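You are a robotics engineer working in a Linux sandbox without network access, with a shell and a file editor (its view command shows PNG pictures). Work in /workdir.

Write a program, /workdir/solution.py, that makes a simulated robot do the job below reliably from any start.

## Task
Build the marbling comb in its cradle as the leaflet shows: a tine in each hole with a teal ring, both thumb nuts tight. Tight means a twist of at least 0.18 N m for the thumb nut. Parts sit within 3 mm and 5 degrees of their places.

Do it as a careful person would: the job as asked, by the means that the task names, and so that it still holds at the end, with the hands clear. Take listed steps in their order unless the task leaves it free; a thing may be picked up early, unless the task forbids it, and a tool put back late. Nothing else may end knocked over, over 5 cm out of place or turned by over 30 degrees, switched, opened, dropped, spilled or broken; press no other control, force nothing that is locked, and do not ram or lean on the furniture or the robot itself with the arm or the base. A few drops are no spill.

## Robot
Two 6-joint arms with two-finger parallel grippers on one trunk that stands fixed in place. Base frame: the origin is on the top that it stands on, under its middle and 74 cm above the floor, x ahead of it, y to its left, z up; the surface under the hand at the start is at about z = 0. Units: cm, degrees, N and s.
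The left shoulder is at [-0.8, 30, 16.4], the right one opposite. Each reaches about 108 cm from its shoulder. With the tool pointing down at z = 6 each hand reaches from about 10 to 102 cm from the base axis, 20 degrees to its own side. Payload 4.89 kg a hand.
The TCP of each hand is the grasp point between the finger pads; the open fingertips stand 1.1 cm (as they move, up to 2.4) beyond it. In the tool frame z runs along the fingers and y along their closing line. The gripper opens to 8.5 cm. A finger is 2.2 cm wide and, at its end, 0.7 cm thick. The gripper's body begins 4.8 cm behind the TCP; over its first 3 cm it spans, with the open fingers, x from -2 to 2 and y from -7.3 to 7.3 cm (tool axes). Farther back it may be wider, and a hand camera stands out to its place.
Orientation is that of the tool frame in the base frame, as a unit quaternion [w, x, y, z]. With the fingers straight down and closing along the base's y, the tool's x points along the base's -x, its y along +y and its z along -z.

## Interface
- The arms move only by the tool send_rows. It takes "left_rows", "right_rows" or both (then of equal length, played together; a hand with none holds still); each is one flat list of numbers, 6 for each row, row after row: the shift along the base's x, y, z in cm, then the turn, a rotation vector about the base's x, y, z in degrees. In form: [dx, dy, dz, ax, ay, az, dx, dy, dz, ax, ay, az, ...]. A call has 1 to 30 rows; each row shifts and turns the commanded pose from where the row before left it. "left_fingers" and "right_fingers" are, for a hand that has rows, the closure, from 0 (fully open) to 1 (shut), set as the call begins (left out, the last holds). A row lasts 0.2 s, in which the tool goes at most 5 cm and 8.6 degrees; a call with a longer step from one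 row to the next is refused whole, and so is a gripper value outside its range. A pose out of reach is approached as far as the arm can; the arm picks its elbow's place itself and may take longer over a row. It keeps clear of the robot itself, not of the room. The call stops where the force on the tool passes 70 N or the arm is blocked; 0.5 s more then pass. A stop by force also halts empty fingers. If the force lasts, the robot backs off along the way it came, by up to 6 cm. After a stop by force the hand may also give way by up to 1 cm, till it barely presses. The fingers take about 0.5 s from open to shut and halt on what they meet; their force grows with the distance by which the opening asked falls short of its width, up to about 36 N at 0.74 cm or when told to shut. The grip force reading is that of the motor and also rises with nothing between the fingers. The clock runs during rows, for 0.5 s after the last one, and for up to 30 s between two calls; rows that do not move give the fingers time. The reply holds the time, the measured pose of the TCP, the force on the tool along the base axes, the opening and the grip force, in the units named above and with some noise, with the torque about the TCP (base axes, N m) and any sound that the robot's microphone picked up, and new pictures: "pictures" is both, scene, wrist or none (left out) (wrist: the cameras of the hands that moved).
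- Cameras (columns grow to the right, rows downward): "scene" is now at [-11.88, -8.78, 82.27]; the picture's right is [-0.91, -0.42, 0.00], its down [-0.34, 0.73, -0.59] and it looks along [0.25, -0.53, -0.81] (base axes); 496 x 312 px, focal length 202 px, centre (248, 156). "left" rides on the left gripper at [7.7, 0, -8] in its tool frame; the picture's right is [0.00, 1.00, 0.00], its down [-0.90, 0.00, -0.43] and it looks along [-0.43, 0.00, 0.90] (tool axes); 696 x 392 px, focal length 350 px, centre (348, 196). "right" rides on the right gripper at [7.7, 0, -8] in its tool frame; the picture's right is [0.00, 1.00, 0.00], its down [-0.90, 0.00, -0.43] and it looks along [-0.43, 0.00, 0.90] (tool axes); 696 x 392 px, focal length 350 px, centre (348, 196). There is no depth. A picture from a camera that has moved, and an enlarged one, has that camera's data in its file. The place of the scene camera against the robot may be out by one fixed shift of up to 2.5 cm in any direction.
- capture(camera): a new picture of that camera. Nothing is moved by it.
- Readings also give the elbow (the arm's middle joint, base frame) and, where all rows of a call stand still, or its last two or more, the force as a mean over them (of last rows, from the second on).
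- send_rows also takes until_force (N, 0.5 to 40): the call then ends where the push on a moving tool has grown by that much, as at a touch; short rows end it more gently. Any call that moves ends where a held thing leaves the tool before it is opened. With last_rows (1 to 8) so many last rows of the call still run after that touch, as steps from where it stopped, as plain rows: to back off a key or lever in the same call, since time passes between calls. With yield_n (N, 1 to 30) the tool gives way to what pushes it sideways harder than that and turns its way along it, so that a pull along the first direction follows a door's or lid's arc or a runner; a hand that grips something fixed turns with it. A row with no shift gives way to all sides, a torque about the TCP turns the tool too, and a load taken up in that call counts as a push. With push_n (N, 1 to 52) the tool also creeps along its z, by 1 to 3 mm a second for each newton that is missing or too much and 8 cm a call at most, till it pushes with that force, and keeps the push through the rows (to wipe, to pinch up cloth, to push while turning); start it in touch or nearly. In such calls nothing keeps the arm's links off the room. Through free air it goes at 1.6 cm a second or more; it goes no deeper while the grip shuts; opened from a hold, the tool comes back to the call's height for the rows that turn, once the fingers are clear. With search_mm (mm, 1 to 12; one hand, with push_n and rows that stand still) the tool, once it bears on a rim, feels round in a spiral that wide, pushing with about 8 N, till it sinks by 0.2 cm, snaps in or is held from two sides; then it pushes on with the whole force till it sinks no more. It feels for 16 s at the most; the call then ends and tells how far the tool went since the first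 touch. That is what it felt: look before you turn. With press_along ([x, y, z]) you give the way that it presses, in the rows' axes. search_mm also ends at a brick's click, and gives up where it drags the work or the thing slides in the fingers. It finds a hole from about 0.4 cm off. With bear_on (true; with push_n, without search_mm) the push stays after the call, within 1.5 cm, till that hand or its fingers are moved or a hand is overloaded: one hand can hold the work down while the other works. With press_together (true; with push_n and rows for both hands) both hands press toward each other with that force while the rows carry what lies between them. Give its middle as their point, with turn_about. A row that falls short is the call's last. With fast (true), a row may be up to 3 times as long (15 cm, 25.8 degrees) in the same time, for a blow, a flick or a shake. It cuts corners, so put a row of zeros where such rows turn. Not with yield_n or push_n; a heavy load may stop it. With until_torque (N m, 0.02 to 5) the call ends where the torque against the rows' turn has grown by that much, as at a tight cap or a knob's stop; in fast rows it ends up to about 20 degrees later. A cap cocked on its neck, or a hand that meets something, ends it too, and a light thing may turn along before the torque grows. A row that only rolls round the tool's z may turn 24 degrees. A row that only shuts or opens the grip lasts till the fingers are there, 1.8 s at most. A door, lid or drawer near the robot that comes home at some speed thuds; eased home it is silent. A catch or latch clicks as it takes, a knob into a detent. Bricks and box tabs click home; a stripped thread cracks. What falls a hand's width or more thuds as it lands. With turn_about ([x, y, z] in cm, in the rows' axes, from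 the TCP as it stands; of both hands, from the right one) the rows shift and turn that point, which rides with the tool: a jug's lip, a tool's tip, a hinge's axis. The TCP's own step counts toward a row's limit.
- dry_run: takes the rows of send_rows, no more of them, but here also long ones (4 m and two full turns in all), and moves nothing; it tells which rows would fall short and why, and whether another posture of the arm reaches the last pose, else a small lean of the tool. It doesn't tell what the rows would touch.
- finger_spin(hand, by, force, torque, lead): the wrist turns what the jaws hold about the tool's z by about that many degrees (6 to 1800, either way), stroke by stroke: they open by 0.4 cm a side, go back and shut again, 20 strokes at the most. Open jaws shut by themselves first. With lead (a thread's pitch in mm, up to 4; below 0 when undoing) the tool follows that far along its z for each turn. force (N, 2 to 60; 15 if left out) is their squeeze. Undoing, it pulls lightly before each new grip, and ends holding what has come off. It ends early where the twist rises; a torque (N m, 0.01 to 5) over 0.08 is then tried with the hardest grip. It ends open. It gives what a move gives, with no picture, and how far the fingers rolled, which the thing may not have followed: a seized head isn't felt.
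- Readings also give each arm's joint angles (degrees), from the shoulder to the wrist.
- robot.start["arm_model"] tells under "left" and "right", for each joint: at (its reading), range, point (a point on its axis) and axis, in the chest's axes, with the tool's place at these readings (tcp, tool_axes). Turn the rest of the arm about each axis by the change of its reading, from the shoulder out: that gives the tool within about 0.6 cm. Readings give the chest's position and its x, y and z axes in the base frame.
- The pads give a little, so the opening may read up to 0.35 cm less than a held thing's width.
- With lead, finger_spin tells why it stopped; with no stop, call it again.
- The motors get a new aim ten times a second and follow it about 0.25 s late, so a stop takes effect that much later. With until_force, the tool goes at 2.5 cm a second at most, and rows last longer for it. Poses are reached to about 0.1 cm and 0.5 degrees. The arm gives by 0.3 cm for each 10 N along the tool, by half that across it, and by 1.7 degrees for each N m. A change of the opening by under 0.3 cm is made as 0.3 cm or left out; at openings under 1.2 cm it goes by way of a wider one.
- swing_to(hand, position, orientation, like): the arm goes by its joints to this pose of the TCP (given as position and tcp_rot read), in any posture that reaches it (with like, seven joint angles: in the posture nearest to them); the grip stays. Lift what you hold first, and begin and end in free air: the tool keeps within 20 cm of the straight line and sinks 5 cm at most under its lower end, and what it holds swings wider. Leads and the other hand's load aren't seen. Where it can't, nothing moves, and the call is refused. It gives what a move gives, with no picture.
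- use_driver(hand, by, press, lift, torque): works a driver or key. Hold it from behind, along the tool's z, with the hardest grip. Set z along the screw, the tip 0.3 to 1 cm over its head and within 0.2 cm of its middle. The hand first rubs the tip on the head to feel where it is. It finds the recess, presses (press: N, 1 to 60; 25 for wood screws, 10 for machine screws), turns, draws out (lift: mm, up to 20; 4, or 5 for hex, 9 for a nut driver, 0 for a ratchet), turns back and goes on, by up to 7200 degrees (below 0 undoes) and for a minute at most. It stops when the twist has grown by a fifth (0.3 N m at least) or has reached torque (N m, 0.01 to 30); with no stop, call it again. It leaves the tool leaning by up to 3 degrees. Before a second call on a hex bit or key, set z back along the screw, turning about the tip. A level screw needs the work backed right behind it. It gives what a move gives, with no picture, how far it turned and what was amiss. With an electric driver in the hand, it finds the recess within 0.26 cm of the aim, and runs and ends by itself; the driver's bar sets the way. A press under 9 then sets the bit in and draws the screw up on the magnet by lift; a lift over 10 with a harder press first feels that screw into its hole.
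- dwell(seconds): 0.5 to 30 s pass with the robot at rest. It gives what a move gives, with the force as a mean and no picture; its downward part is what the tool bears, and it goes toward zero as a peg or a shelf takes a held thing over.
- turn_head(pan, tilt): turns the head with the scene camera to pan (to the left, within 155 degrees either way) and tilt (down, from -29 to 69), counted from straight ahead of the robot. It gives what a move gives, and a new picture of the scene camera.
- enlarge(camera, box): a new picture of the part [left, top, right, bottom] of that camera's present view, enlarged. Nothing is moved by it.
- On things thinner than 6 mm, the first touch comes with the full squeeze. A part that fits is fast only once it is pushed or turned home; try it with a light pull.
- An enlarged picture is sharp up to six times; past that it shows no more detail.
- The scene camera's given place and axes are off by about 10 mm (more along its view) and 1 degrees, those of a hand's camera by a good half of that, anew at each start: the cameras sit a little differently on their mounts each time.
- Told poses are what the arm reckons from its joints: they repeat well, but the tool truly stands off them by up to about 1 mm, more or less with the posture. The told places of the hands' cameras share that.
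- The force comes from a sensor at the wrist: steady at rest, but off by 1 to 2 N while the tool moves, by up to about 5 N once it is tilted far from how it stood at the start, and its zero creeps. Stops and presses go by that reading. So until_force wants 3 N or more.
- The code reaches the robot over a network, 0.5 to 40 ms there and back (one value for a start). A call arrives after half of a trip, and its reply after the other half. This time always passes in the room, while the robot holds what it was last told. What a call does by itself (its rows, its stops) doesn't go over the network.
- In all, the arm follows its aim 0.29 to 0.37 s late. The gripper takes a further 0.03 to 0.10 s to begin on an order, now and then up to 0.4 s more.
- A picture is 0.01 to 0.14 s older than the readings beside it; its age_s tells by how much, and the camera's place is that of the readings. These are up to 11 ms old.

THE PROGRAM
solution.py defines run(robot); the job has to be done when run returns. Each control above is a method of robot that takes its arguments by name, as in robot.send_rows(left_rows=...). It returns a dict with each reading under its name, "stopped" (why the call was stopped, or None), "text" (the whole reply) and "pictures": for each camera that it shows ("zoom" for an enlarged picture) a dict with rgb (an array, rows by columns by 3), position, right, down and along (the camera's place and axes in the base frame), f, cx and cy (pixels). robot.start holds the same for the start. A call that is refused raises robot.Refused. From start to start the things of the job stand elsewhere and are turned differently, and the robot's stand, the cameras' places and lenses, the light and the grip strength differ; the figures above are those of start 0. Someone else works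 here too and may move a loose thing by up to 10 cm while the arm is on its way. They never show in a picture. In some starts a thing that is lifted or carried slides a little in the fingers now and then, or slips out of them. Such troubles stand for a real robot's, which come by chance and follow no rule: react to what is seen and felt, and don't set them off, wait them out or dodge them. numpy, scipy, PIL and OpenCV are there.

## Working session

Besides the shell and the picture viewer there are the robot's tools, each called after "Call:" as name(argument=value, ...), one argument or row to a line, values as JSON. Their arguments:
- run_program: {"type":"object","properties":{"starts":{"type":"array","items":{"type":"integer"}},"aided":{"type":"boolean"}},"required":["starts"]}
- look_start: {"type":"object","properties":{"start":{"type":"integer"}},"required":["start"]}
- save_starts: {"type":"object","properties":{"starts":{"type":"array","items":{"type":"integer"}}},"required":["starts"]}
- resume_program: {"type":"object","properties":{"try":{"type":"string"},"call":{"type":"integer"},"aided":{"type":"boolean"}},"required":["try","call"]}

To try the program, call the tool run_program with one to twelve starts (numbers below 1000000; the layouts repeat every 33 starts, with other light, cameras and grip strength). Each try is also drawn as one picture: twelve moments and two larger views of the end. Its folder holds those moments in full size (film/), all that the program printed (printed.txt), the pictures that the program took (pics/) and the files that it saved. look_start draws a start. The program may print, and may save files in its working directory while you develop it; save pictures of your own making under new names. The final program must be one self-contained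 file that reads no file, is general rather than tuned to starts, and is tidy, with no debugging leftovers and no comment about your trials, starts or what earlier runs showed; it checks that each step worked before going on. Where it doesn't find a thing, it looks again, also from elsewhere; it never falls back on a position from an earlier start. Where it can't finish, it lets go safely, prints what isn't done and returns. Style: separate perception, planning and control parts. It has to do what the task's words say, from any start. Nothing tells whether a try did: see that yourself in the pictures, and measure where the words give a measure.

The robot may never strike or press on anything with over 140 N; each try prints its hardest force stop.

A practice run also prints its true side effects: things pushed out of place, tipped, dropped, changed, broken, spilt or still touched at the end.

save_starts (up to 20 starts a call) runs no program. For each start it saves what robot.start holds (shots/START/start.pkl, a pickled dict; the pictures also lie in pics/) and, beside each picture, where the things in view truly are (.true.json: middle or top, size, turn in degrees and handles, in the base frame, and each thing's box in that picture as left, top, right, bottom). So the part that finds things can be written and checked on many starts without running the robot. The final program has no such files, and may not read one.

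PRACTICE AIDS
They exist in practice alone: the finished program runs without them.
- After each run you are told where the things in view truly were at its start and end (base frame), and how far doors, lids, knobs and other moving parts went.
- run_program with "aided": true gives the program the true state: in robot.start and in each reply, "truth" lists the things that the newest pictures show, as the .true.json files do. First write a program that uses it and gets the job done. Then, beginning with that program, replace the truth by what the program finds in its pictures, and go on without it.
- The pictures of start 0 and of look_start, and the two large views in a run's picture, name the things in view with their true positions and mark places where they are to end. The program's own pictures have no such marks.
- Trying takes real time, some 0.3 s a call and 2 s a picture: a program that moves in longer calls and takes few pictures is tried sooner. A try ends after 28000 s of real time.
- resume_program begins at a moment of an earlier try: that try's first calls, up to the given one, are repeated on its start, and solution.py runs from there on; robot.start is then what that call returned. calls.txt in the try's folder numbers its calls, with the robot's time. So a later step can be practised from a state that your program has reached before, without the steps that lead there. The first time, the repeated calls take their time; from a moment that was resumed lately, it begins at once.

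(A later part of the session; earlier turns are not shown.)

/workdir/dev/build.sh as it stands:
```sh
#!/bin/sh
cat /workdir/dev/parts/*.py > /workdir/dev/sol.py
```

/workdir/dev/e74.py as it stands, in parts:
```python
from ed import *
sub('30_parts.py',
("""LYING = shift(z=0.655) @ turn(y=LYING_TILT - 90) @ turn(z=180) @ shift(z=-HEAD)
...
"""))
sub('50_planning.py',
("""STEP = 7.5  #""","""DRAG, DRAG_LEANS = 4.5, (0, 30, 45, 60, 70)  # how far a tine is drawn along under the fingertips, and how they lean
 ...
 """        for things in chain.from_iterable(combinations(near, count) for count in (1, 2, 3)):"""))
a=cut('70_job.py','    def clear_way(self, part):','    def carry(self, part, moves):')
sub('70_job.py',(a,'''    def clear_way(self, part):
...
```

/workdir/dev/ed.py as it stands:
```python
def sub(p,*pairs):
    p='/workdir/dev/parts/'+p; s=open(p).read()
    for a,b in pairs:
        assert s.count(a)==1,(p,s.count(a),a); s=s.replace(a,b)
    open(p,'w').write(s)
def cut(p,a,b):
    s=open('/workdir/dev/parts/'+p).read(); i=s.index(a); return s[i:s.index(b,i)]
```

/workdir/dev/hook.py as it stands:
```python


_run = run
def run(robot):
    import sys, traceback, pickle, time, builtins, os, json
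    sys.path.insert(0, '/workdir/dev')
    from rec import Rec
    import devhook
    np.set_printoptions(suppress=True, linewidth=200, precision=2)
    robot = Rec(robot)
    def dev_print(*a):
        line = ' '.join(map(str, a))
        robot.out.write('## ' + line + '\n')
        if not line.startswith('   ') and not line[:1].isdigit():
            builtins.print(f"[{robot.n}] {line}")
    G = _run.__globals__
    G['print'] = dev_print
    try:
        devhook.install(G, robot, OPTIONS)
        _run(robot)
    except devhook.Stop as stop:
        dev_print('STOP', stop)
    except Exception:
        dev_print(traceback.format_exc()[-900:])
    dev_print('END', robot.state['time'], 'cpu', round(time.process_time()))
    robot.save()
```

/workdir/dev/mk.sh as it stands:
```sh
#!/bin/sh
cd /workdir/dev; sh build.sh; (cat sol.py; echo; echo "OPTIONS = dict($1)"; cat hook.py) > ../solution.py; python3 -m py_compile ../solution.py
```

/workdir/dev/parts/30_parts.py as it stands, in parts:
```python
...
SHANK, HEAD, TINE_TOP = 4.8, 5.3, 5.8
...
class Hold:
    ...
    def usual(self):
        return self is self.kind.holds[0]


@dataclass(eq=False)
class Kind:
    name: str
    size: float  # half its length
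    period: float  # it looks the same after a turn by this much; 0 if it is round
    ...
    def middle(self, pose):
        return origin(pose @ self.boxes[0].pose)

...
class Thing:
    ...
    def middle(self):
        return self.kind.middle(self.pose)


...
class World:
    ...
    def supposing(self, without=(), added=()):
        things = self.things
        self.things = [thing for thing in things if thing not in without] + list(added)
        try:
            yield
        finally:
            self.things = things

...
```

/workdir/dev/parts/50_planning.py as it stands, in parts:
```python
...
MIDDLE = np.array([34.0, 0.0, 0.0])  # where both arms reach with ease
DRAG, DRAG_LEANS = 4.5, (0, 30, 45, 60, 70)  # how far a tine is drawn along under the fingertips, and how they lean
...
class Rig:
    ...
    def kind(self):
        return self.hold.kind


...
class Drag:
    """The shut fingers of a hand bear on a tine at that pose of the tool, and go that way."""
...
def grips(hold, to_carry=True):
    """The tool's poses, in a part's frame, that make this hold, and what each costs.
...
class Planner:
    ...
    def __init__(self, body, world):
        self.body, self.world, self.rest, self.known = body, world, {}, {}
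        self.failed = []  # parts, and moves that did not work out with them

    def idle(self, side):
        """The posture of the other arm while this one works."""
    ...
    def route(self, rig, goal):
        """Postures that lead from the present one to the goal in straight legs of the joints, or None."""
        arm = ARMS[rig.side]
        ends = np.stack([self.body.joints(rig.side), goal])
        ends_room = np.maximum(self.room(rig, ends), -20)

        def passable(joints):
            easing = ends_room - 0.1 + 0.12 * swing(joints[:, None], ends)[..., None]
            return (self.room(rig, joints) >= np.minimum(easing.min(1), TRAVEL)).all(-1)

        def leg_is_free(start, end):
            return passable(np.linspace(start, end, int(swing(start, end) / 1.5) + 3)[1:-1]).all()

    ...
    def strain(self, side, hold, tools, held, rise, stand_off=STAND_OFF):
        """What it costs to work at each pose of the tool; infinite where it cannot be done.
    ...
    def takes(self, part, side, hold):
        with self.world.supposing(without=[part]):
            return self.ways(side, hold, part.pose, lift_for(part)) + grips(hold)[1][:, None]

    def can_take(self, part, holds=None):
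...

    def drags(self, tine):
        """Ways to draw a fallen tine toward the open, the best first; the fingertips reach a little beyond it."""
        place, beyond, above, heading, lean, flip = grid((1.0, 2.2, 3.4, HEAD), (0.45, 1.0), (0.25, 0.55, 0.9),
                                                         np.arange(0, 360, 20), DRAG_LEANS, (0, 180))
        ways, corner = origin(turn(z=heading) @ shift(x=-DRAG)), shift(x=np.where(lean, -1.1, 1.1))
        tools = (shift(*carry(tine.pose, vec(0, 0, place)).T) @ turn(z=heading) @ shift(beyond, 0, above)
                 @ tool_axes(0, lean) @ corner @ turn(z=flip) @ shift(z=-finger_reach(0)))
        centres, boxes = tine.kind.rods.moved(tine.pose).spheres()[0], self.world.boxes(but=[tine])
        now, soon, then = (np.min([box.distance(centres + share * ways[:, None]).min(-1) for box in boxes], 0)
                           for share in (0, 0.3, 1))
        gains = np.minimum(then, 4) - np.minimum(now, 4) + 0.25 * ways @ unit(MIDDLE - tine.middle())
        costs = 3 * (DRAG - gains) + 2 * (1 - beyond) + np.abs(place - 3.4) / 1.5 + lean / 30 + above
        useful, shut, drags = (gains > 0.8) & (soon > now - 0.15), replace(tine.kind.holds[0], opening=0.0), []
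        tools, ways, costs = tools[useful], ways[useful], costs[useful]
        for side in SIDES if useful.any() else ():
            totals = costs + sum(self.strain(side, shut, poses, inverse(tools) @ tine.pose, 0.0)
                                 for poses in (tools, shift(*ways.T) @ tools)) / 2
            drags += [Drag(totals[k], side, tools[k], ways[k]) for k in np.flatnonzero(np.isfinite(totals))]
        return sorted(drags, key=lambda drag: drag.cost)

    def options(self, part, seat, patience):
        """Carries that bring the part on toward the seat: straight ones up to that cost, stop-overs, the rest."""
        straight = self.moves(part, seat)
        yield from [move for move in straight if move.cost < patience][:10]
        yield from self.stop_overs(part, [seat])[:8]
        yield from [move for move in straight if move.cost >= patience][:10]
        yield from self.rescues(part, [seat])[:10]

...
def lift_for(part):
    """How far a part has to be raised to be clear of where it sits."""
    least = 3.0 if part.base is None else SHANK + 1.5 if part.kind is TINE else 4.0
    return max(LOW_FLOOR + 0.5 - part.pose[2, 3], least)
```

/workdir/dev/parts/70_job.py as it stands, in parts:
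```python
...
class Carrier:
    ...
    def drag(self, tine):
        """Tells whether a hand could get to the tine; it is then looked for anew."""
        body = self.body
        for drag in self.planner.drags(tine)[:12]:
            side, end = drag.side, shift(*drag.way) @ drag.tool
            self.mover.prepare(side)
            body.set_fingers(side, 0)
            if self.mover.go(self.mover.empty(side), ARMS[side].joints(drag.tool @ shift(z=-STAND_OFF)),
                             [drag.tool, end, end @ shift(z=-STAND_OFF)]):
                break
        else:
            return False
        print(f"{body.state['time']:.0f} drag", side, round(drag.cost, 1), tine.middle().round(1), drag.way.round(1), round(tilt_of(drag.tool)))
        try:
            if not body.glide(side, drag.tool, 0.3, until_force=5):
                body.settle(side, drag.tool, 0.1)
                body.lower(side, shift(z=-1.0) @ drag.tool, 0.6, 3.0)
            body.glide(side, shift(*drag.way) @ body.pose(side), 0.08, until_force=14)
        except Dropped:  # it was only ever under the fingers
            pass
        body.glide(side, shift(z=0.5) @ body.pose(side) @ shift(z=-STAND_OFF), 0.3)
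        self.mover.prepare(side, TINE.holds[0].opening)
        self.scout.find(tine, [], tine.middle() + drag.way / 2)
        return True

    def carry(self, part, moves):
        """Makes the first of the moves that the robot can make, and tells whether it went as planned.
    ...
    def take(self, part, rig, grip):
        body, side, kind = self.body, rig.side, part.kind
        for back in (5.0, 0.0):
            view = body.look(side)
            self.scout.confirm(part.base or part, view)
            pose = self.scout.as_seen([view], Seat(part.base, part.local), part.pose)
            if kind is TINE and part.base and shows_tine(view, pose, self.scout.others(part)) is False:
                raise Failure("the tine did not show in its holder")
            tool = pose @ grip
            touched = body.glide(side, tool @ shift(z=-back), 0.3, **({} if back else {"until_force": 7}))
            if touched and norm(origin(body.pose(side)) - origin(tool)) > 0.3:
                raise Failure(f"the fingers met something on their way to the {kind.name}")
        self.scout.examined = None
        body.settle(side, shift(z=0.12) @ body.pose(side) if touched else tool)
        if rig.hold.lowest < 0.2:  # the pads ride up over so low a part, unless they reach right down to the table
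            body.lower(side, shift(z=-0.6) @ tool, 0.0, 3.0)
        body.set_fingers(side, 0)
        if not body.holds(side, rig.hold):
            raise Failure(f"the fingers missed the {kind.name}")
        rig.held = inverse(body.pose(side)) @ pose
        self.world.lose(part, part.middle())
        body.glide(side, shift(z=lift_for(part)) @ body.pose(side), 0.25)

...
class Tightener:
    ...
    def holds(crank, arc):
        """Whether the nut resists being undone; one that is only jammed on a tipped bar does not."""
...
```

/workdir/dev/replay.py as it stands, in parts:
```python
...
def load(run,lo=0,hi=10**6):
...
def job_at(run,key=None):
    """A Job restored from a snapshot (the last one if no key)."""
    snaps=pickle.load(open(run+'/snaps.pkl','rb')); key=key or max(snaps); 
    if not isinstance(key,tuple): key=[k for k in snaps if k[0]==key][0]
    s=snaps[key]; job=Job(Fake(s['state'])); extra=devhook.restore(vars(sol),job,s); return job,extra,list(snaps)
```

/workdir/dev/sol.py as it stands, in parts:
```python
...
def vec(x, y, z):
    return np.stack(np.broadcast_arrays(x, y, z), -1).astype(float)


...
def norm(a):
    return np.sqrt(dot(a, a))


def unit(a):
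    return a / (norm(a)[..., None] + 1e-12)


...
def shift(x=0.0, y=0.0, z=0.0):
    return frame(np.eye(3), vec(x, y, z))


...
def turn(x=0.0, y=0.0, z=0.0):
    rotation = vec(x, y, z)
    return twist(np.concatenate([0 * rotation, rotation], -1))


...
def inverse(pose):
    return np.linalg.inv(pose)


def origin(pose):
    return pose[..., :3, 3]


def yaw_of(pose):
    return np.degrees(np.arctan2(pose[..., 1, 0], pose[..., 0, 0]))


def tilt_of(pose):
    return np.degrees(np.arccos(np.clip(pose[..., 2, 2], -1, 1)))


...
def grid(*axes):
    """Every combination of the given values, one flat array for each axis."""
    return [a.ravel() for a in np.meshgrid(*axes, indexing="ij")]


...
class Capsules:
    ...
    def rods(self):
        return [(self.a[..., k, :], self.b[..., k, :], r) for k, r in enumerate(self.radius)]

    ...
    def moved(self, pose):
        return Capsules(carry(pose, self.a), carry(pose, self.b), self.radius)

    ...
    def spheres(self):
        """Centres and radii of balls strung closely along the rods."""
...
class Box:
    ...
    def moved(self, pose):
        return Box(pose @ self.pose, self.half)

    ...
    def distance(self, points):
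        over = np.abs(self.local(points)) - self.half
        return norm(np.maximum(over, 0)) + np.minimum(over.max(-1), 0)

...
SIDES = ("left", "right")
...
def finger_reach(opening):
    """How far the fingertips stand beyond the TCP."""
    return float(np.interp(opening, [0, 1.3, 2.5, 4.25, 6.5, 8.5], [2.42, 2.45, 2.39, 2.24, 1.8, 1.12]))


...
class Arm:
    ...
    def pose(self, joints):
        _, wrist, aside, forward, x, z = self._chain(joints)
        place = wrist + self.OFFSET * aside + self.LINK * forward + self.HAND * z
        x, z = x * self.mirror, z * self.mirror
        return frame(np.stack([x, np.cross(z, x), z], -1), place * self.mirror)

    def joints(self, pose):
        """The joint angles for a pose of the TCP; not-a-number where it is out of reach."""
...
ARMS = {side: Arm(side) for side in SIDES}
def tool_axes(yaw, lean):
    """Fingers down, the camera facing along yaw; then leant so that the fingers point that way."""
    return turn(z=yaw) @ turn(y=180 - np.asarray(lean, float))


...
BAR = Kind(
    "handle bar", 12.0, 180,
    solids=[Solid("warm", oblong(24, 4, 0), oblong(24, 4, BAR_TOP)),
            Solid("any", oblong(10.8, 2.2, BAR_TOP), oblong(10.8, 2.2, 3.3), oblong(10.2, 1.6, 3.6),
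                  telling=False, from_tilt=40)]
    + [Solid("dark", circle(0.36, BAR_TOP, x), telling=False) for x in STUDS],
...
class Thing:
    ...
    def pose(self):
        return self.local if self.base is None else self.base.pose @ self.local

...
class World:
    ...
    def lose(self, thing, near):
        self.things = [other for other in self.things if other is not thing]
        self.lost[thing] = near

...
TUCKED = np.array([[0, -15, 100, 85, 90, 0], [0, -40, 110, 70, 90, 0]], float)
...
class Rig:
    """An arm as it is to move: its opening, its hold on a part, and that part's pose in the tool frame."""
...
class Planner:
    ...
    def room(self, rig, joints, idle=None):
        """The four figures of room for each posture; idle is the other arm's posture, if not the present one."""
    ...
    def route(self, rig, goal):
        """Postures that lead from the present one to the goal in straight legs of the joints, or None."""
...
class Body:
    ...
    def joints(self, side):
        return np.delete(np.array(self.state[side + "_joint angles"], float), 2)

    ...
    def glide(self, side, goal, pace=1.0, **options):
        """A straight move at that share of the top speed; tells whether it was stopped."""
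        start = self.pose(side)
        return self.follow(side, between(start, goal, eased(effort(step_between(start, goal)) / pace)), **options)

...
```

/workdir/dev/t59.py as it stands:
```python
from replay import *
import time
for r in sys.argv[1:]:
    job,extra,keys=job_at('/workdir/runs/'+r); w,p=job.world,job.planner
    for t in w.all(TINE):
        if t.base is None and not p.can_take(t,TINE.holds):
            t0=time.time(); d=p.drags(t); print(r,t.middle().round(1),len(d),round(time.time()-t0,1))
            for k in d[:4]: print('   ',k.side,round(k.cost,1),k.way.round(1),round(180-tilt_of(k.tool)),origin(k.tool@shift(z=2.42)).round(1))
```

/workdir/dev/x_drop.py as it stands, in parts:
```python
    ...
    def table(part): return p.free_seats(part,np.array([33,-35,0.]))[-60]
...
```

```bash
cd /workdir/dev; python3 - <<'E'
from ed import *
old=cut('50_planning.py','    def drags(self, tine):','    def options(')
new='''    def drags(self, tine):
        """Ways to draw a fallen tine toward the open, the best first; the fingertips reach a little beyond it."""
        place, beyond, heading, lean, flip = grid((1.0, 2.2, 3.4, HEAD), (0.1, 0.45, 1.0), np.arange(0, 360, 20),
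                                                  DRAG_LEANS, (0, 180))
        ways, corner = origin(turn(z=heading) @ shift(x=-DRAG)), shift(x=np.where(lean, -1.1, 1.1))
        tops = shift(*carry(tine.pose, vec(0, 0, place)).T) @ shift(z=np.where(place < HEAD, 0.3, 0.65))
        tools = (tops @ turn(z=heading) @ shift(x=beyond) @ tool_axes(0, lean) @ corner @ turn(z=flip)
                 @ shift(z=-finger_reach(0)))
        centres, boxes = tine.kind.rods.moved(tine.pose).spheres()[0], self.world.boxes(but=[tine])
        now, soon, then = (np.min([box.distance(centres + share * ways[:, None]).min(-1) for box in boxes], 0)
                           for share in (0, 0.3, 1))
        gains = np.minimum(then, 4) - np.minimum(now, 4) + 0.25 * ways @ unit(MIDDLE - tine.middle())
        costs = 3 * (DRAG - gains) + 2 * (1 - beyond) + np.abs(place - 3.4) / 1.5 + lean / 30
        for made in self.dragged:
            costs += 3 * (norm(origin(tools) - origin(made.tool)) < 1.5)
        useful, shut, drags = (gains > 0.8) & (soon > now - 0.15), replace(tine.kind.holds[0], opening=0.0), []
        tools, ways, costs = tools[useful], ways[useful], costs[useful]
        for side in SIDES if useful.any() else ():
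            with self.world.supposing(without=[tine]):
                totals = costs + sum(self.strain(side, shut, poses, inverse(tools) @ tine.pose, 0.0)
                                     for poses in (tools, shift(*ways.T) @ tools)) / 2
            drags += [Drag(totals[k], side, tools[k], ways[k]) for k in np.flatnonzero(np.isfinite(totals))]
        return sorted(drags, key=lambda drag: drag.cost)

'''
sub('50_planning.py',(old,new),
("        self.failed = []  # parts, and moves that did not work out with them\n","        self.failed = []  # parts, and moves that did not work out with them\n        self.dragged = []  # drags that were made; one that is like them is less likely to help\n"),
("""        with self.world.supposing(without=[part]):
            return self.ways(side, hold, part.pose, lift_for(part)) + grips(hold)[1][:, None]
""","""        unfit = np.inf if hold.low and abs(tilt_of(part.pose) - tilt_of(hold.lie)) > 45 else 0
        with self.world.supposing(without=[part]):
            return self.ways(side, hold, part.pose, lift_for(part)) + grips(hold)[1][:, None] + unfit
"""))
sub('30_parts.py',("""        return self is self.kind.holds[0]
""","""        return self is self.kind.holds[0]

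    @property
    def low(self):
        \"\"\"Whether the part lies so low that the pads ride up over it, unless they reach right down to the table.\"\"\"
        return self.lowest < 0.2
"""))
sub('70_job.py',("        if rig.hold.lowest < 0.2:  # the pads ride up over so low a part, unless they reach right down to the table\n","        if rig.hold.low:\n"),
("        try:\n            if not body.glide(side, drag.tool, 0.3, until_force=5):","        self.planner.dragged.append(drag)\n        try:\n            if not body.glide(side, drag.tool, 0.3, until_force=5):"))
E
sh build.sh; cat devhook.py | head -60; python3 t59.py 047_start409 047_start416 047_start418 047_start419
```

```text
"""Development only: snapshots of the job's state, cut-short runs, resuming."""
import pickle, numpy as np
class Stop(BaseException): pass
def dump(G, job, extra=()):
    w = job.world; things = list(w.things) + [p for p in extra if p not in w.things]
    for t in list(things):
        if t.base is not None and t.base not in things: things.append(t.base)
    return dict(things=[(t.kind.name, t.local, things.index(t.base) if t.base else None, t in w.things) for t in things],
                extra=[things.index(p) for p in extra], bare=w.bare, mounts={k: v.copy() for k, v in job.body.mounts.items()},
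                rest=job.planner.rest, holes=job.holes, state={k: v for k, v in job.body.state.items() if k not in ('pictures',)})
def restore(G, job, snap):
    K = {k.name: k for k in list(G['WANTED']) + [G['TINE']]}
    things = [G['Thing'](K[n], l) for n, l, b, _ in snap['things']]
    for t, (_, _, b, _) in zip(things, snap['things']): t.base = None if b is None else things[b]
    job.world.things = [t for t, s in zip(things, snap['things']) if s[3]]
    job.world.bare, job.planner.rest, job.holes = snap['bare'], snap['rest'], snap['holes']
    for k, v in snap['mounts'].items(): job.body.mounts[k][:] = v
    return [things[k] for k in snap['extra']]
def install(G, robot, opt):
    Job, Carrier, Scout = G['Job'], G['Carrier'], G['Scout']; box = {}; snaps = {}
    def snap(tag, extra=()):
        snaps[(robot.n, tag)] = dump(G, box['job'], extra); pickle.dump(snaps, open('snaps.pkl', 'wb'))
    init = Job.__init__
    def job_init(self, r): init(self, r); box['job'] = self
    Job.__init__ = job_init
    def wrap(cls, name, before):
        f = getattr(cls, name)
        def g(self, *a, **k): before(self, *a, **k); return f(self, *a, **k)
        setattr(cls, name, g)
    wrap(Carrier, 'carry', lambda self, part, *a, **k: snap('carry', [part]))
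    wrap(G['Tightener'], 'at', lambda self, *a: snap('screw'))
    wrap(Job, 'clear_hands', lambda self: snap('end'))
    def at_find(self, part, seats, near):
        snap('find', [part])
        if opt.get('stop_at_drop') and part not in self.world.things:
            poses = []; pts = np.array(near) * [1, 1, 0] + G['dots']([-10, 0, 10], [-10, 0, 10], 1)
            for _ in range(4):
                v = self.mover.look_at(pts, 32, unlike=poses); poses.append(self.body.pose(v.side))
            raise Stop('dropped ' + part.kind.name + ' near ' + str(np.round(near, 1)))
    wrap(Scout, 'find', at_find)
    if opt.get('no_screw'):
        def stop(self, *a): raise Stop('nuts placed')
        G['Tightener'].run_down = stop
    if opt.get('extra'): exec(open(opt['extra']).read(), dict(G=G, robot=robot, opt=opt, box=box, snap=snap, Stop=Stop, restore=restore, np=np, pickle=pickle))
047_start409 [ 42.5 -38.    0.7] 260 0.4
    right 3.2 [-3.4  2.9  0. ] 0 [ 42.  -39.8   0.8]
    right 3.6 [-2.3  3.9  0. ] 0 [ 42.  -39.8   0.8]
    right 3.6 [-2.3  3.9  0. ] 0 [ 42.  -39.8   0.8]
    right 3.8 [-3.4  2.9  0. ] 0 [ 41.7 -41.    0.7]
047_start416 [ 16.4 -26.    0.7] 354 0.7
    left 3.0 [-2.3  3.9  0. ] 0 [ 17.9 -24.9   0.7]
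    left 3.0 [-2.3  3.9  0. ] 0 [ 19.3 -25.1   0.6]
    left 3.3 [-2.3  3.9  0. ] 0 [ 16.3 -25.9   1.3]
    left 3.5 [-2.3  3.9  0. ] 0 [ 20.4 -24.7   0.5]
047_start418 [ 25.9 -51.6   0.7] 53 0.5
    right 10.6 [4.2 1.5 0. ] 30 [ 24.6 -52.1   1.9]
    right 10.6 [4.2 1.5 0. ] 30 [ 24.6 -52.1   1.9]
    right 10.7 [4.2 1.5 0. ] 45 [ 24.7 -52.    2.1]
    right 10.7 [4.2 1.5 0. ] 45 [ 24.7 -52.    2.1]
047_start419 [17.7 21.1  1.6] 0 0.5
```

```bash
cd /workdir/dev; sh mk.sh "extra='/workdir/dev/x_resume.py',runs='047_*',carries=3,tines_only=True"; cat x_resume.py
```

```text
# practice only: goes on from the snapshot that suits the resumed moment
import glob
J=G['Job']; steps=J.steps; now=robot.start['time']; best=None
for f in glob.glob('/workdir/runs/%s/snaps.pkl'%opt['runs']):
    for k,s in pickle.load(open(f,'rb')).items():
        d=abs(s['state']['time']-now)/10+sum(np.abs(np.subtract(s['state'][x+'_position'],robot.start.get(x+'_position',s['state'][x+'_position']))).sum() for x in('left','right'))
        if best is None or d<best[0]: best=(d,f,k,s)
G['print']('resume',best[:3])
def my_steps(self):
    S=steps(self)
    if not self.world.things:
        extra=restore(G,self,best[3]); self.body.state=dict(best[3]['state'],**self.body.state)
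        if best[2][1]=='find': self.world.lose(extra[0],self.body.pose(min(G['SIDES'],key=lambda s:self.body.pose(s)[2,3]))[:3,3])
    del S['find the parts']
    if self.spine.base is not None: del S['fetch the far parts']
    return S
J.steps=my_steps
C=G['Carrier']; carry=C.carry; done=[]
def my_carry(self,part,moves):
    ok=carry(self,part,moves); done.append(ok)
    if sum(done)>=opt.get('carries',99): raise Stop('enough')
    return ok
C.carry=my_carry
if opt.get('tines_only'):
    def stop(self): raise Stop('tines set')
    J.lay_bar=stop
```

Call:
resume_program(
  try="047_start416",
  call=535,
)

```text
start 416: the program ran to its end; ended at 888 s after 75 calls; force stops 0; side effects: none; picture: runs/052_start416/film.png
truly, at the start (base frame, cm): comb spine middle [32.4, -43.6, 2.4], turned -102.0 degrees; comb tine middle [21.4, -11.6, 3.3], turned -55.0 degrees; comb tine middle [23.6, -15.0, 3.3], turned -55.0 degrees; comb tine middle [25.7, -18.4, 3.3], turned -55.0 degrees; comb handle bar middle [22.3, -67.4, 1.8], turned 179.0 degrees; thumb nut middle [34.9, -23.5, 0.7], turned -92.0 degrees; thumb nut middle [37.9, -63.6, 0.7], turned -23.0 degrees; comb leaflet middle [50.0, -35.6, 13.3], turned -90.0 degrees; tine holder middle [23.5, -15.0, 1.4], turned -57.0 degrees; tine holder middle [16.2, -78.9, 1.4], turned -112.0 degrees
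truly, at the end (base frame, cm): comb spine middle [20.5, -41.0, 7.2], turned -90.0 degrees; comb tine middle [19.7, -33.6, 4.3], turned -60.0 degrees; comb tine middle [21.4, -42.5, 4.3], turned 159.0 degrees; comb tine middle [21.4, -36.6, 4.3], turned -135.0 degrees; comb tine middle [19.6, -39.5, 4.3], turned 58.0 degrees; comb tine middle [19.6, -45.6, 4.3], turned 172.0 degrees; comb tine middle [21.4, -48.5, 4.3], turned -13.0 degrees; comb handle bar middle [29.9, -66.0, 1.8], turned -120.0 degrees; thumb nut middle [34.9, -23.5, 0.7], turned -92.0 degrees; thumb nut middle [28.0, -24.1, 0.7], turned 49.0 degrees; tine holder middle [23.5, -15.0, 1.4], turned -57.0 degrees; comb leaflet middle [50.0, -35.6, 13.3], turned -90.0 degrees
[0] resume (np.float64(0.05000000000000426), '/workdir/runs/047_start416/snaps.pkl', (535, 'carry'))
[75] STOP tines set
[75] END 888.0 cpu 13
```

Call:
resume_program(
  try="047_start412",
  call=219,
)

```text
start 412: the program ran to its end; ended at 486 s after 123 calls; force stops 0; side effects: none; picture: runs/053_start412/film.png
truly, at the start (base frame, cm): comb spine middle [20.3, -20.5, 2.4], turned 9.0 degrees; comb tine middle [27.2, -4.7, 3.3], turned -56.0 degrees; comb tine middle [29.3, -8.1, 3.3], turned -56.0 degrees; comb tine middle [31.4, -11.5, 3.3], turned -56.0 degrees; comb tine middle [13.3, -64.3, 3.3], turned -94.0 degrees; comb tine middle [13.1, -68.3, 3.3], turned -94.0 degrees; comb tine middle [13.0, -72.3, 3.3], turned -94.0 degrees; comb handle bar middle [42.0, -81.6, 1.8], turned 70.0 degrees; thumb nut middle [30.8, -44.1, 0.7], turned -116.0 degrees; thumb nut middle [28.3, -61.2, 0.7], turned -3.0 degrees; tine holder middle [29.2, -8.1, 1.4], turned -58.0 degrees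; tine holder middle [13.1, -68.3, 1.4], turned -92.0 degrees
truly, at the end (base frame, cm): comb spine middle [20.5, -41.0, 7.2], turned 90.0 degrees; comb tine middle [27.2, -4.7, 3.3], turned -56.0 degrees; comb tine middle [19.6, -33.6, 4.3], turned -105.0 degrees; comb tine middle [21.4, -36.5, 4.3], turned -75.0 degrees; comb tine middle [31.8, -36.5, 0.4], turned 177.0 degrees; comb tine middle [18.4, -11.9, 0.4], turned -89.0 degrees; comb handle bar middle [38.0, -34.2, 1.8], turned 90.0 degrees; thumb nut middle [30.8, -44.1, 0.7], turned -116.0 degrees; thumb nut middle [30.0, -28.1, 0.7], turned 27.0 degrees; tine holder middle [29.2, -8.1, 1.4], turned -58.0 degrees; comb leaflet middle [55.1, -46.8, 13.3], turned -89.0 degrees; tine holder middle [13.1, -68.3, 1.4], turned -92.0 degrees
[0] resume (np.float64(0.10000000000000142), '/workdir/runs/047_start412/snaps.pkl', (219, 'find'))
[123] STOP enough
[123] END 486.2 cpu 23
```

```bash
cd /workdir/runs; grep -h "^## [0-9A-Z]\|located" 052_start416/trace.txt 053_start412/trace.txt | cut -c1-200; echo; grep -h "no way\|cannot be" 047_start41[26]/trace.txt | cut -c1-300 | head -30
```

```text
## 792 drag left 3.0 [ 16.4 -26.    0.7] [-2.3  3.9  0. ] 180
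##    located [ 16.3  -25.94   0.74] 83.5
## 822 drag left 3.3 [ 16.3 -25.9   0.7] [-2.3  3.9  0. ] 180
##    located [ 15.83 -24.72   0.74] 83.5
## 855 carry tine left 0 4.9 [ 21.  -23.7   0.1] [ 19.7 -39.5   1.4]
## STOP tines set
## END 888.0 cpu 13
##    located [ 28.18 -69.46   0.5 ] 180.0
## 389 carry spine left 0 3.0 [ 20.3 -20.5   0. ] [ 20.5 -41.    4.8]
## 425 carry tine left 0 0.6 [ 31.4 -11.5   0.4] [ 21.4 -36.5   1.4]
## 458 carry tine left 0 0.7 [29.3 -8.1  0.4] [ 19.6 -33.5   1.4]
## STOP enough
## END 486.2 cpu 23

##    no way True [ -2.  -8. 144. 136.  91.  87.]
##    no way True [ -18.  -11.  147.  135.   89. -108.]
##    no way True [ -2.  -8. 143. 135.  91.  87.]
##    no way True [ -18.  -12.  146.  135.   89. -108.]
##    no way True [ -2.  -8. 143. 135.  91.  87.]
##    no way True [ -18.  -12.  146.  134.   89. -108.]
## Trying again, as the handle bar cannot be brought over its place.
##    no way True [-62.   8. 128. 137.  91.  28.]
##    no way True [ -67.   15.  119.  133.   89. -157.]
##    no way True [-62.   8. 128. 136.  91.  28.]
##    no way True [ -67.   15.  118.  133.   89. -157.]
##    no way True [-62.   8. 128. 136.  91.  28.]
##    no way True [ -67.   15.  118.  132.   89. -157.]
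## Trying elsewhere, as the handle bar cannot be brought over its place.
##    no way True [-66.   8. 128. 136.  91.  24.]
##    no way True [ -70.   15.  118.  133.   89. -160.]
##    no way True [-66.   8. 127. 136.  91.  24.]
##    no way True [ -70.   15.  118.  133.   89. -160.]
##    no way True [-66.   8. 127. 136.  91.  24.]
##    no way True [ -70.   15.  118.  132.   89. -160.]
## Trying elsewhere, as the handle bar cannot be brought over its place.
##    no way True [ 92.  39.  65. 114.  90.   2.]
##    no way True [ 92.  39.  65. 114.  90.   2.]
## Trying again, as the tine cannot be brought over its place.
```

```bash
cd /workdir/runs; grep -n "^## [0-9A-Z]" 047_start412/trace.txt | cut -c1-160 | head -30;  grep -n "^## [0-9A-Z]" 047_start416/trace.txt | cut -c1-160 | head -40; grep -l "cannot be brought" 04[3-9]*/printed.txt 03[5-9]*/printed.txt 04[0-2]*/printed.txt
```

```text
40:## 73 carry handle bar right 0 4.7 [ 42.1 -81.6   0. ] [ 38. -34.   0.]
60:## Trying again, as the handle bar cannot be brought over its place.
69:## Trying elsewhere, as the handle bar cannot be brought over its place.
78:## Trying elsewhere, as the handle bar cannot be brought over its place.
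118:## 135 carry handle bar right 0 4.3 [ 36.1 -78.    0. ] [ 38. -34.   0.]
155:## 167 carry thumb nut right 0 3.9 [ 28.4 -61.1   0. ] [ 30. -28.   0.]
196:## 205 carry tine right 0 8.2 [ 13.  -72.3   0.4] [ 21.3 -12.    0.1]
241:## 252 carry tine right 0 8.6 [ 13.2 -68.3   0.4] [ 32.  -39.3   0.1]
289:## 296 carry tine right 0 7.4 [ 13.3 -64.3   0.4] [ 34.  -57.3   0.1]
311:## Trying again, as TEST DROP tine at [ 26. -61.  13.].
805:## A step failed, as the tine was not found again.
1448:## A step failed, as the tine was not found again.
2071:## A step failed, as the tine was not found again.
2075:## Not done: fetch the far parts, seat the spine, set the tines, lay the handle bar, start the nuts, tighten the nuts.
2076:## END 2535.2 cpu 670
48:## 93 carry handle bar right 0 20.0 [ 22.4 -67.5   0. ] [ 30. -66.   0.]
86:## 129 carry thumb nut right 0 5.9 [ 38.  -63.7   0. ] [ 28. -24.   0.]
126:## 165 carry tine right 0 9.9 [ 14.8 -82.6   0.4] [ 27.4 -32.6   0.1]
174:## 210 carry tine right 0 11.2 [ 16.3 -79.    0.4] [ 32.  -21.3   0.1]
197:## Trying again, as TEST DROP tine at [ 32. -15.   5.].
222:## 284 carry tine left 1 9.9 [ 31.9 -24.3   0.1] [ 32.  -21.3   0.1]
258:## 328 carry tine right 0 13.0 [ 17.8 -75.2   0.4] [ 27.4 -40.6   0.1]
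277:## Trying again, as the tine cannot be brought over its place.
320:## 380 carry tine right 0 12.9 [ 22.7 -61.4   0.1] [ 27.4 -40.6   0.1]
340:## Trying again, as TEST DROP tine at [ 30. -44.  15.].
365:## 449 carry tine left 1 10.7 [ 22.1 -43.7   1.9] [ 21.3 -24.    0.1]
401:## 485 carry spine left 0 2.8 [ 32.5 -43.6   0. ] [ 20.6 -41.    4.8]
439:## 524 carry tine left 0 0.6 [ 25.9 -18.3   0.4] [ 21.5 -36.5   1.4]
461:## Trying again, as TEST DROP tine at [ 22. -36.  16.].
490:## 560 carry tine left 1 5.8 [ 29.4 -33.3   0.1] [ 36.  -35.3   0.1]
525:## 592 carry tine left 0 3.5 [ 36.4 -35.3   0.1] [ 21.5 -36.5   1.4]
568:## 629 carry tine left 0 0.6 [ 21.5 -11.6   0.4] [ 19.7 -33.5   1.4]
613:## 664 carry tine left 0 0.8 [ 23.6 -15.1   0.4] [ 21.5 -42.5   1.4]
655:## 705 carry tine right 0 3.6 [ 31.7 -21.3   0.1] [ 19.7 -45.5   1.4]
698:## 745 carry tine right 0 3.5 [ 27.5 -32.5   0.1] [ 21.4 -48.5   1.4]
738:## A step failed, as no hand can carry the tine.
739:## A step failed, as no hand can carry the tine.
740:## A step failed, as no hand can carry the tine.
744:## Not done: set the tines, lay the handle bar, start the nuts, tighten the nuts.
745:## END 787.3 cpu 161
047_start412/printed.txt
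047_start416/printed.txt
036_start109/printed.txt
```

```bash
cd /workdir/runs; sed -n 36,122p 047_start412/trace.txt | cut -c1-220; sed -n 256,282p 047_start416/trace.txt | cut -c1-220
```

```text
31 62.7 dry_run
32 62.7 dry_run
33 70.9 send_rows r n30 d[74.36 -39.74 -13.13 0.02 0.24 -194.76]  p[49.68 -55.49 23.48] F[0.1 0.8 0.3] T[-0.1 0.02 0.01] o4.24 g0.1 
34 73.1 send_rows r n8 d[-6.46 -22.73 -10.49 0.02 -0.04 -35.06]  p[43.24 -78.21 13.01] F[0.5 0.3 0.1] T[-0.04 0.09 0.01] o4.24 g0.1 
## 73 carry handle bar right 0 4.7 [ 42.1 -81.6   0. ] [ 38. -34.   0.]
35 73.1 capture
##    refit handle bar 1.0 1.0 [-0.02  0.03 -0.    0.   -0.   -0.  ]
36 74.8 send_rows r n5 d[0.05 0.0 -4.01 0.03 0.16 -0.29]  p[43.26 -78.23 8.99] F[-0.2 -0.3 0.8] T[0.05 -0.02 0.01] o4.24 g0.1 
37 74.8 capture
##    refit handle bar 1.0 0.86 [-0.01  0.01  0.    0.   -0.    0.  ]
38 77.6 send_rows r n6 d[0.03 0.03 -4.98 0.19 0.13 0.22] {'until_force': 7} p[43.34 -78.22 4.05] F[-0.5 0.0 0.5] T[0.0 -0.06 0.02] o4.24 g0.0 
39 78.4 send_rows r n1 d[-0.05 0.02 -0.04 -0.32 0.06 0.22]  p[43.33 -78.19 4.03] F[-0.3 -0.5 0.0] T[0.08 -0.04 0.02] o4.24 g0.1 
40 79.2 send_rows r n1 d[-0.04 -0.01 -0.02 0.2 -0.28 -0.28]  p[43.22 -78.22 4.0] F[-0.4 -0.3 0.1] T[0.05 -0.04 0.01] o4.24 g0.1 
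41 80.0 send_rows r n1 d[0.07 0.02 0.01 -0.04 0.25 0.38]  p[43.3 -78.18 4.04] F[-0.4 0.2 0.2] T[-0.01 -0.06 0.01] o4.24 g0.0 
42 81.1 send_rows r n1 d[0.0 0.0 0.0 0.0 0.0 0.0] {'right_fingers': 1.0} p[43.31 -78.17 4.03] F[0.1 0.1 0.6] T[0.01 0.04 0.0] o2.2 g33.9 
43 83.5 send_rows r n9 d[0.0 0.0 7.5 0.0 0.0 0.0]  p[43.29 -78.16 11.49] F[0.0 -0.2 -0.7] T[0.08 0.0 0.0] o2.2 g34.2 
44 83.5 capture
##    held 0.83 0.28 [-0.02  0.04  0.11 -0.16  0.58 -0.01]
##    no way True [ -2.  -8. 144. 136.  91.  87.]
##    no way True [ -18.  -11.  147.  135.   89. -108.]
##    no way True [ -2.  -8. 143. 135.  91.  87.]
##    no way True [ -18.  -12.  146.  135.   89. -108.]
##    no way True [ -2.  -8. 143. 135.  91.  87.]
##    no way True [ -18.  -12.  146.  134.   89. -108.]
## Trying again, as the handle bar cannot be brought over its place.
45 83.5 capture
##    held 0.85 0.28 [ 0.    0.    0.01 -0.03  0.04 -0.03]
##    no way True [-62.   8. 128. 137.  91.  28.]
##    no way True [ -67.   15.  119.  133.   89. -157.]
##    no way True [-62.   8. 128. 136.  91.  28.]
##    no way True [ -67.   15.  118.  133.   89. -157.]
##    no way True [-62.   8. 128. 136.  91.  28.]
##    no way True [ -67.   15.  118.  132.   89. -157.]
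## Trying elsewhere, as the handle bar cannot be brought over its place.
46 83.5 capture
##    held 0.83 0.27 [-0.   -0.   -0.03 -0.05 -0.2   0.02]
##    no way True [-66.   8. 128. 136.  91.  24.]
##    no way True [ -70.   15.  118.  133.   89. -160.]
##    no way True [-66.   8. 127. 136.  91.  24.]
##    no way True [ -70.   15.  118.  133.   89. -160.]
##    no way True [-66.   8. 127. 136.  91.  24.]
##    no way True [ -70.   15.  118.  132.   89. -160.]
## Trying elsewhere, as the handle bar cannot be brought over its place.
47 83.5 capture
##    held 0.83 0.27 [ 0.    0.   -0.   -0.12 -0.01 -0.01]
48 83.5 dry_run
49 95.2 send_rows r n13 d[-3.74 1.11 -5.4 0.05 0.56 -55.06]  p[39.59 -77.0 6.08] F[0.0 -0.2 -0.8] T[0.04 -0.03 0.01] o2.2 g34.1 
50 95.2 capture
##    held 0.98 0.28 [ 0.06 -0.03  0.04  0.05  0.41  0.08]
51 96.1 send_rows r n1 d[-0.06 -0.08 -0.47 -0.07 0.23 -0.17]  p[39.53 -77.16 5.66] F[-0.4 0.4 -1.1] T[-0.04 -0.08 0.01] o2.2 g33.6 
52 96.9 send_rows r n1 d[0.0 0.08 -0.05 -0.07 0.23 -0.17]  p[39.5 -77.05 5.56] F[-0.4 -0.1 -1.3] T[0.02 -0.07 0.01] o2.2 g33.8 
53 97.8 send_rows r n1 d[0.03 -0.03 0.05 0.07 0.02 0.3]  p[39.51 -77.05 5.61] F[-0.2 -0.2 -1.4] T[0.04 -0.06 0.01] o2.2 g33.6 
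54 97.8 capture
##    held 0.98 0.28 [-0.01  0.01  0.   -0.15  0.07 -0.04]
55 98.6 send_rows r n1 d[0.04 -0.03 -0.01 0.21 0.02 0.25]  p[39.62 -77.12 5.59] F[-0.2 -0.2 -1.5] T[0.03 -0.05 0.01] o2.2 g33.8 
56 99.5 send_rows r n1 d[-0.07 0.04 0.01 -0.23 -0.15 -0.44]  p[39.53 -77.08 5.65] F[-0.4 0.3 -0.8] T[-0.04 -0.08 0.01] o2.2 g33.3 
57 100.3 send_rows r n1 d[0.02 -0.0 -0.05 0.18 0.25 0.12]  p[39.55 -77.1 5.6] F[-0.3 0.2 -1.2] T[-0.01 -0.06 0.01] o2.2 g33.2 
58 103.1 send_rows r n11 d[-0.0 0.02 -1.65 -0.37 0.06 0.24] {'until_force': 8.0} p[39.57 -77.09 4.02] F[-1.0 0.3 2.7] T[-0.02 -0.31 0.02] o2.2 g33.6 
##    lowered 0.0 0.0 -0.08 [-1.   0.3  2.7]
59 104.1 send_rows r n1 d[0.0 0.0 0.0 0.0 0.0 0.0] {'right_fingers': 0.51} p[39.55 -77.09 3.92] F[-0.8 0.0 0.0] T[0.0 -0.09 0.02] o4.2 g0.1 
60 106.5 send_rows r n9 d[0.19 -0.03 9.0 0.0 0.0 0.0]  p[39.76 -77.03 12.89] F[-0.3 -0.8 -0.1] T[0.12 -0.01 -0.01] o4.2 g0.0 
61 106.5 dry_run
62 109.0 send_rows r n7 d[9.61 5.56 15.2 -4.08 8.45 14.54]  p[49.31 -71.49 28.13] F[0.5 -0.7 -0.3] T[0.09 0.09 -0.02] o4.2 g0.2 
63 109.0 capture
64 109.0 dry_run
65 116.9 send_rows r n30 d[-14.31 -14.81 3.34 16.48 13.84 231.52]  p[35.02 -86.35 31.43] F[-0.5 -0.5 -0.4] T[0.06 -0.06 0.01] o4.2 g0.1 
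66 118.1 send_rows r n3 d[-0.53 -0.36 0.11 -0.18 0.71 7.09]  p[34.49 -86.67 31.57] F[0.4 -0.4 -0.3] T[0.05 0.08 -0.01] o4.2 g0.0 
67 118.1 capture
##    lead [ 36.  -78.    0.6] 0.85
68 118.1 dry_run
69 121.0 send_rows r n7 d[2.42 7.18 -13.58 0.2 0.23 -0.26]  p[36.94 -79.51 17.97] F[0.1 -1.2 0.4] T[0.17 0.03 0.0] o4.2 g0.0 
70 121.0 capture
71 121.0 enlarge
72 121.0 dry_run
73 126.9 send_rows r n22 d[-6.64 0.37 -0.04 8.61 2.21 -150.05]  p[30.34 -79.13 17.93] F[-0.1 0.4 -0.6] T[-0.03 0.03 0.0] o4.2 g0.0 
74 126.9 capture
75 126.9 enlarge
##    laid 1.3 1 1.3 0 False 1.0 1.0
##    located [ 36.07 -78.03   0.6 ] 0.0
76 126.9 dry_run
77 126.9 dry_run
78 134.7 send_rows r n13 d[2.26 0.14 -4.92 -4.02 -7.69 75.3]  p[32.61 -78.97 12.98] F[-0.4 -0.1 0.0] T[0.0 -0.04 0.01] o4.2 g0.1 
## 135 carry handle bar right 0 4.3 [ 36.1 -78.    0. ] [ 38. -34.   0.]
79 134.7 capture
##    refit handle bar 1.0 1.0 [-0.    0.01  0.   -0.    0.    0.01]
80 136.4 send_rows r n5 d[-0.01 -0.01 -3.97 -0.1 -0.13 0.21]  p[32.6 -78.97 9.08] F[-0.1 -0.4 1.0] T[0.07 0.0 0.01] o4.2 g0.1 
81 136.4 capture
197 325.4 send_rows r n30 d[63.55 -35.49 -16.6 -30.79 -23.24 -209.18]  p[38.88 -51.27 20.08] F[-0.4 -0.5 0.1] T[0.06 -0.05 0.01] o2.45 g0.1 
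198 328.1 send_rows r n10 d[-13.6 -20.69 -6.84 -22.26 -2.02 -57.14]  p[25.27 -71.94 13.28] F[0.3 -0.9 0.3] T[0.12 0.01 -0.08] o2.45 g0.0 
## 328 carry tine right 0 13.0 [ 17.8 -75.2   0.4] [ 27.4 -40.6   0.1]
199 328.1 capture
##    refit tine holder 0.98 0.98 [ 0.03  0.06 -0.    0.   -0.    0.  ]
##    base 0.99 0.98 [-0.07 -0.03 -0.05  0.    0.03  0.04]
##    tine? 0.86 0.99 0.29
200 329.9 send_rows r n5 d[-2.54 -1.08 -3.0 -0.12 0.09 -0.12]  p[22.78 -73.01 10.25] F[0.2 -0.9 0.4] T[0.13 -0.01 -0.09] o2.45 g0.0 
201 329.9 capture
##    refit tine holder 1.0 0.98 [ 0.03  0.01 -0.    0.   -0.   -0.11]
##    base 1.0 0.98 [-0.11 -0.04 -0.08 -0.05 -0.    0.13]
##    tine? 0.83 0.99 0.25
202 332.8 send_rows r n6 d[-3.25 -1.38 -3.59 -0.27 0.05 -0.1] {'until_force': 7} p[19.58 -74.35 6.69] F[0.7 -1.1 0.0] T[0.11 0.08 -0.12] o2.45 g0.0 
203 333.6 send_rows r n1 d[-0.05 -0.04 -0.03 0.05 0.27 -0.11]  p[19.49 -74.37 6.67] F[0.0 -0.9 -0.1] T[0.09 0.01 -0.08] o2.45 g0.0 
204 334.4 send_rows r n1 d[0.04 -0.02 -0.01 0.25 -0.17 0.46]  p[19.54 -74.46 6.64] F[0.0 -0.9 0.2] T[0.1 -0.01 -0.09] o2.45 g0.0 
205 335.3 send_rows r n1 d[-0.01 0.07 0.02 -0.18 -0.41 -0.09]  p[19.48 -74.39 6.67] F[-0.4 -1.4 0.0] T[0.16 -0.05 -0.13] o2.45 g0.1 
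206 336.3 send_rows r n1 d[0.0 0.0 0.0 0.0 0.0 0.0] {'right_fingers': 1.0} p[19.48 -74.39 6.67] F[-0.4 -1.2 0.1] T[0.13 -0.05 -0.11] o1.15 g36.7 
207 338.6 send_rows r n8 d[0.0 0.0 7.1 0.0 0.0 0.0]  p[19.58 -74.38 13.74] F[-0.2 -0.6 -0.5] T[0.05 0.03 -0.05] o1.15 g36.3 
208 338.6 capture
209 338.6 enlarge
##    held 0.93 0.89 [ 0.05  0.05  0.04  0.01 -1.57 -0.02]
## Trying again, as the tine cannot be brought over its place.
210 338.6 capture
211 338.6 enlarge
##    held 0.91 0.9 [-0.    0.    0.   -0.06 -0.01  0.05]
212 338.6 dry_run
213 343.8 send_rows r n18 d[-0.12 7.58 -8.79 63.8 -65.7 8.93]  p[19.41 -66.86 4.94] F[0.0 0.6 0.0] T[-0.07 -0.02 -0.04] o1.15 g37.2 
```

```bash
cd /workdir/dev; cat > t60.py <<'E'
from replay import *
run='/workdir/runs/047_start412'
job,extra,keys=job_at(run,34); w,p,b=job.world,job.planner,job.body
print(keys)
for t in w.things: print(t.kind.name,t.middle().round(1),round(yaw_of(t.pose)))
first,log=pickle.load(open(run+'/states.pkl','rb'))
st=[s for c,cam,s in log if abs(s['time']-83.5)<0.2][0]; b.state=st
bar=extra[0]; rig=Rig('right',2.2,BAR.holds[0],inverse(b.pose('right'))@bar.pose@shift(z=7.5)); w.lose(bar,bar.middle())
arm=ARMS['right']; print(b.joints('right'), p.room(rig,b.joints('right')))
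for goal in ([ -2.,-8.,144.,136.,91.,87.],[ -18.,-11.,147.,135.,89.,-108.]):
    goal=np.array(goal); print('goal',origin(arm.pose(goal)).round(1),p.room(rig,goal), p.route(rig,goal))
    for up in (4,10,22,30):
        for nm,j in (('start',b.joints('right')),('goal',goal)):
            s=arm.joints(shift(z=up)@arm.pose(j)); print(nm,up,p.room(rig,s).round(1))
for h in range(-90,40,15):
    print(h,[p.room(rig,TUCKED[k]+[h,0,0,0,0,r]).round(1) for k in (0,1) for r in (b.joints('right')[5],87)])
E
python3 t60.py
```

```text
Traceback (most recent call last):
  File "/workdir/dev/t60.py", line 3, in <module>
    job,extra,keys=job_at(run,34); w,p,b=job.world,job.planner,job.body
                   ~~~~~~^^^^^^^^
  File "/workdir/dev/replay.py", line 29, in job_at
    if not isinstance(key,tuple): key=[k for k in snaps if k[0]==key][0]
                                      ~~~~~~~~~~~~~~~~~~~~~~~~~~~~~~~^^^
IndexError: list index out of range
```

```bash
cd /workdir/dev; sed -i 's/job_at(run,34)/job_at(run,sorted(pickle.load(open(run+"\/snaps.pkl","rb")))[0])/' t60.py; python3 t60.py
```

```text
[(27, 'carry'), (60, 'find'), (75, 'carry'), (102, 'carry'), (133, 'carry'), (165, 'carry'), (199, 'carry'), (219, 'find'), (1461, 'end')]
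leaflet [ 55.  -46.1  12.3] -89
cradle [ 20.5 -41.    0.5] 90
spine [ 20.3 -20.5   0.7] 9
tine holder [29.3 -8.1  1.4] 122
tine holder [ 13.2 -68.3   1.4] 88
handle bar [ 42.1 -81.6   0.6] 70
thumb nut [ 30.8 -44.1   0.7] 0
thumb nut [ 28.4 -61.1   0.7] 0
tine [ 31.4 -11.5   5.7] 122
tine [29.3 -8.1  5.7] 122
tine [27.2 -4.7  5.7] 122
tine [ 13.  -72.3   5.7] 88
tine [ 13.2 -68.3   5.7] 88
tine [ 13.3 -64.3   5.7] 88
[-58.9  10.9 113.9 124.9  90.2  50.8] [ 14.95    5.2     4.42  -21.501]
goal [ 37.7 -30.1   6.1] [10.146  3.623  1.891 -5.109] [array([-88.9, -40. , 110. ,  70. ,  90. ,  87. ]), array([ -2.,  -8., 144., 136.,  91.,  87.])]
start 4 [ 15.    5.2   5.8 -17.5]
goal 4 [12.2  5.2  5.9 -1.1]
start 10 [ 15.    5.2   6.  -11.5]
goal 10 [12.2  5.2  6.   4.9]
start 22 [15.   5.2  6.   0.5]
goal 22 [12.2  5.2  6.  16.9]
start 30 [12.7  5.2  6.   8.5]
goal 30 [12.2  5.2  6.  24.9]
goal [ 37.6 -37.7   5.6] [ 8.181  3.067  1.303 -5.697] None
start 4 [ 15.    5.2   5.8 -17.5]
goal 4 [10.6  5.2  5.3 -1.7]
start 10 [ 15.    5.2   6.  -11.5]
goal 10 [11.1  5.2  6.   4.3]
start 22 [15.   5.2  6.   0.5]
goal 22 [11.1  5.2  6.  16.3]
start 30 [12.7  5.2  6.   8.5]
goal 30 [11.1  5.2  6.  24.3]
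-90 [array([15. ,  5.2,  6. , 25.5]), array([15. ,  5.2,  6. , 25.5]), array([ 6.3,  5.2,  6. , 27. ]), array([ 6.3,  5.2,  6. , 27. ])]
-75 [array([15. ,  5.2,  6. , 25.5]), array([15. ,  5.2,  6. , 25.5]), array([ 6.3,  5.2,  6. , 27. ]), array([ 6.3,  5.2,  6. , 27. ])]
-60 [array([15. ,  5.2,  6. , 21.8]), array([15. ,  5.2,  6. , 25.5]), array([ 6.3,  5.2,  6. , 27. ]), array([ 6.3,  5.2,  6. , 27. ])]
-45 [array([15. ,  5. ,  6. , 22.4]), array([15. ,  5. ,  6. , 24.4]), array([ 4.4,  5. ,  6. , 27. ]), array([ 4.4,  5. ,  6. , 27. ])]
-30 [array([15. ,  5.2,  6. , 19.4]), array([15. ,  5.2,  6. , 25.5]), array([ 5.1,  5.2,  6. , 27. ]), array([ 5.1,  5.2,  6. , 27. ])]
-15 [array([14.7,  5.2,  6. , 18.6]), array([14.7,  5.2,  6. , 25.5]), array([ 6.3,  5.2,  6. , 27. ]), array([ 6.3,  5.2,  6. , 27. ])]
0 [array([15. ,  5.2,  6. , 19.8]), array([15. ,  5.2,  6. , 25.5]), array([ 6.3,  5.2,  6. , 27. ]), array([ 6.3,  5.2,  6. , 27. ])]
15 [array([15. ,  5.2,  6. , 18.9]), array([15. ,  5.2,  6. , 25.5]), array([ 6.3,  5.2,  6. , 27. ]), array([ 6.3,  5.2,  6. , 27. ])]
30 [array([15. ,  5.2,  6. , 25.5]), array([15. ,  5.2,  6. , 25.5]), array([ 6.3,  5.2,  6. , 27. ]), array([ 6.3,  5.2,  6. , 27. ])]
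```

```bash
cd /workdir/dev; python3 - <<'E'
from ed import *
sub('50_planning.py',("ends_room = np.maximum(self.room(rig, ends), -20)","ends_room = np.nan_to_num(self.room(rig, ends), neginf=-20)"))
E
sh build.sh; python3 t60.py | grep "^goal \["; sh mk.sh "extra='/workdir/dev/x_resume.py',runs='047_*',carries=9,tines_only=True"
```

```text
goal [ 37.7 -30.1   6.1] [10.146  3.623  1.891 -5.109] [array([-49.158, -16.54 , 124.998, 108.564,  90.393,  55.367]), array([ -2.,  -8., 144., 136.,  91.,  87.])]
goal [ 37.6 -37.7   5.6] [ 8.181  3.067  1.303 -5.697] [array([ -58.9,  -15. ,  100. ,   85. ,   90. , -108. ]), array([ -18.,  -11.,  147.,  135.,   89., -108.])]
```

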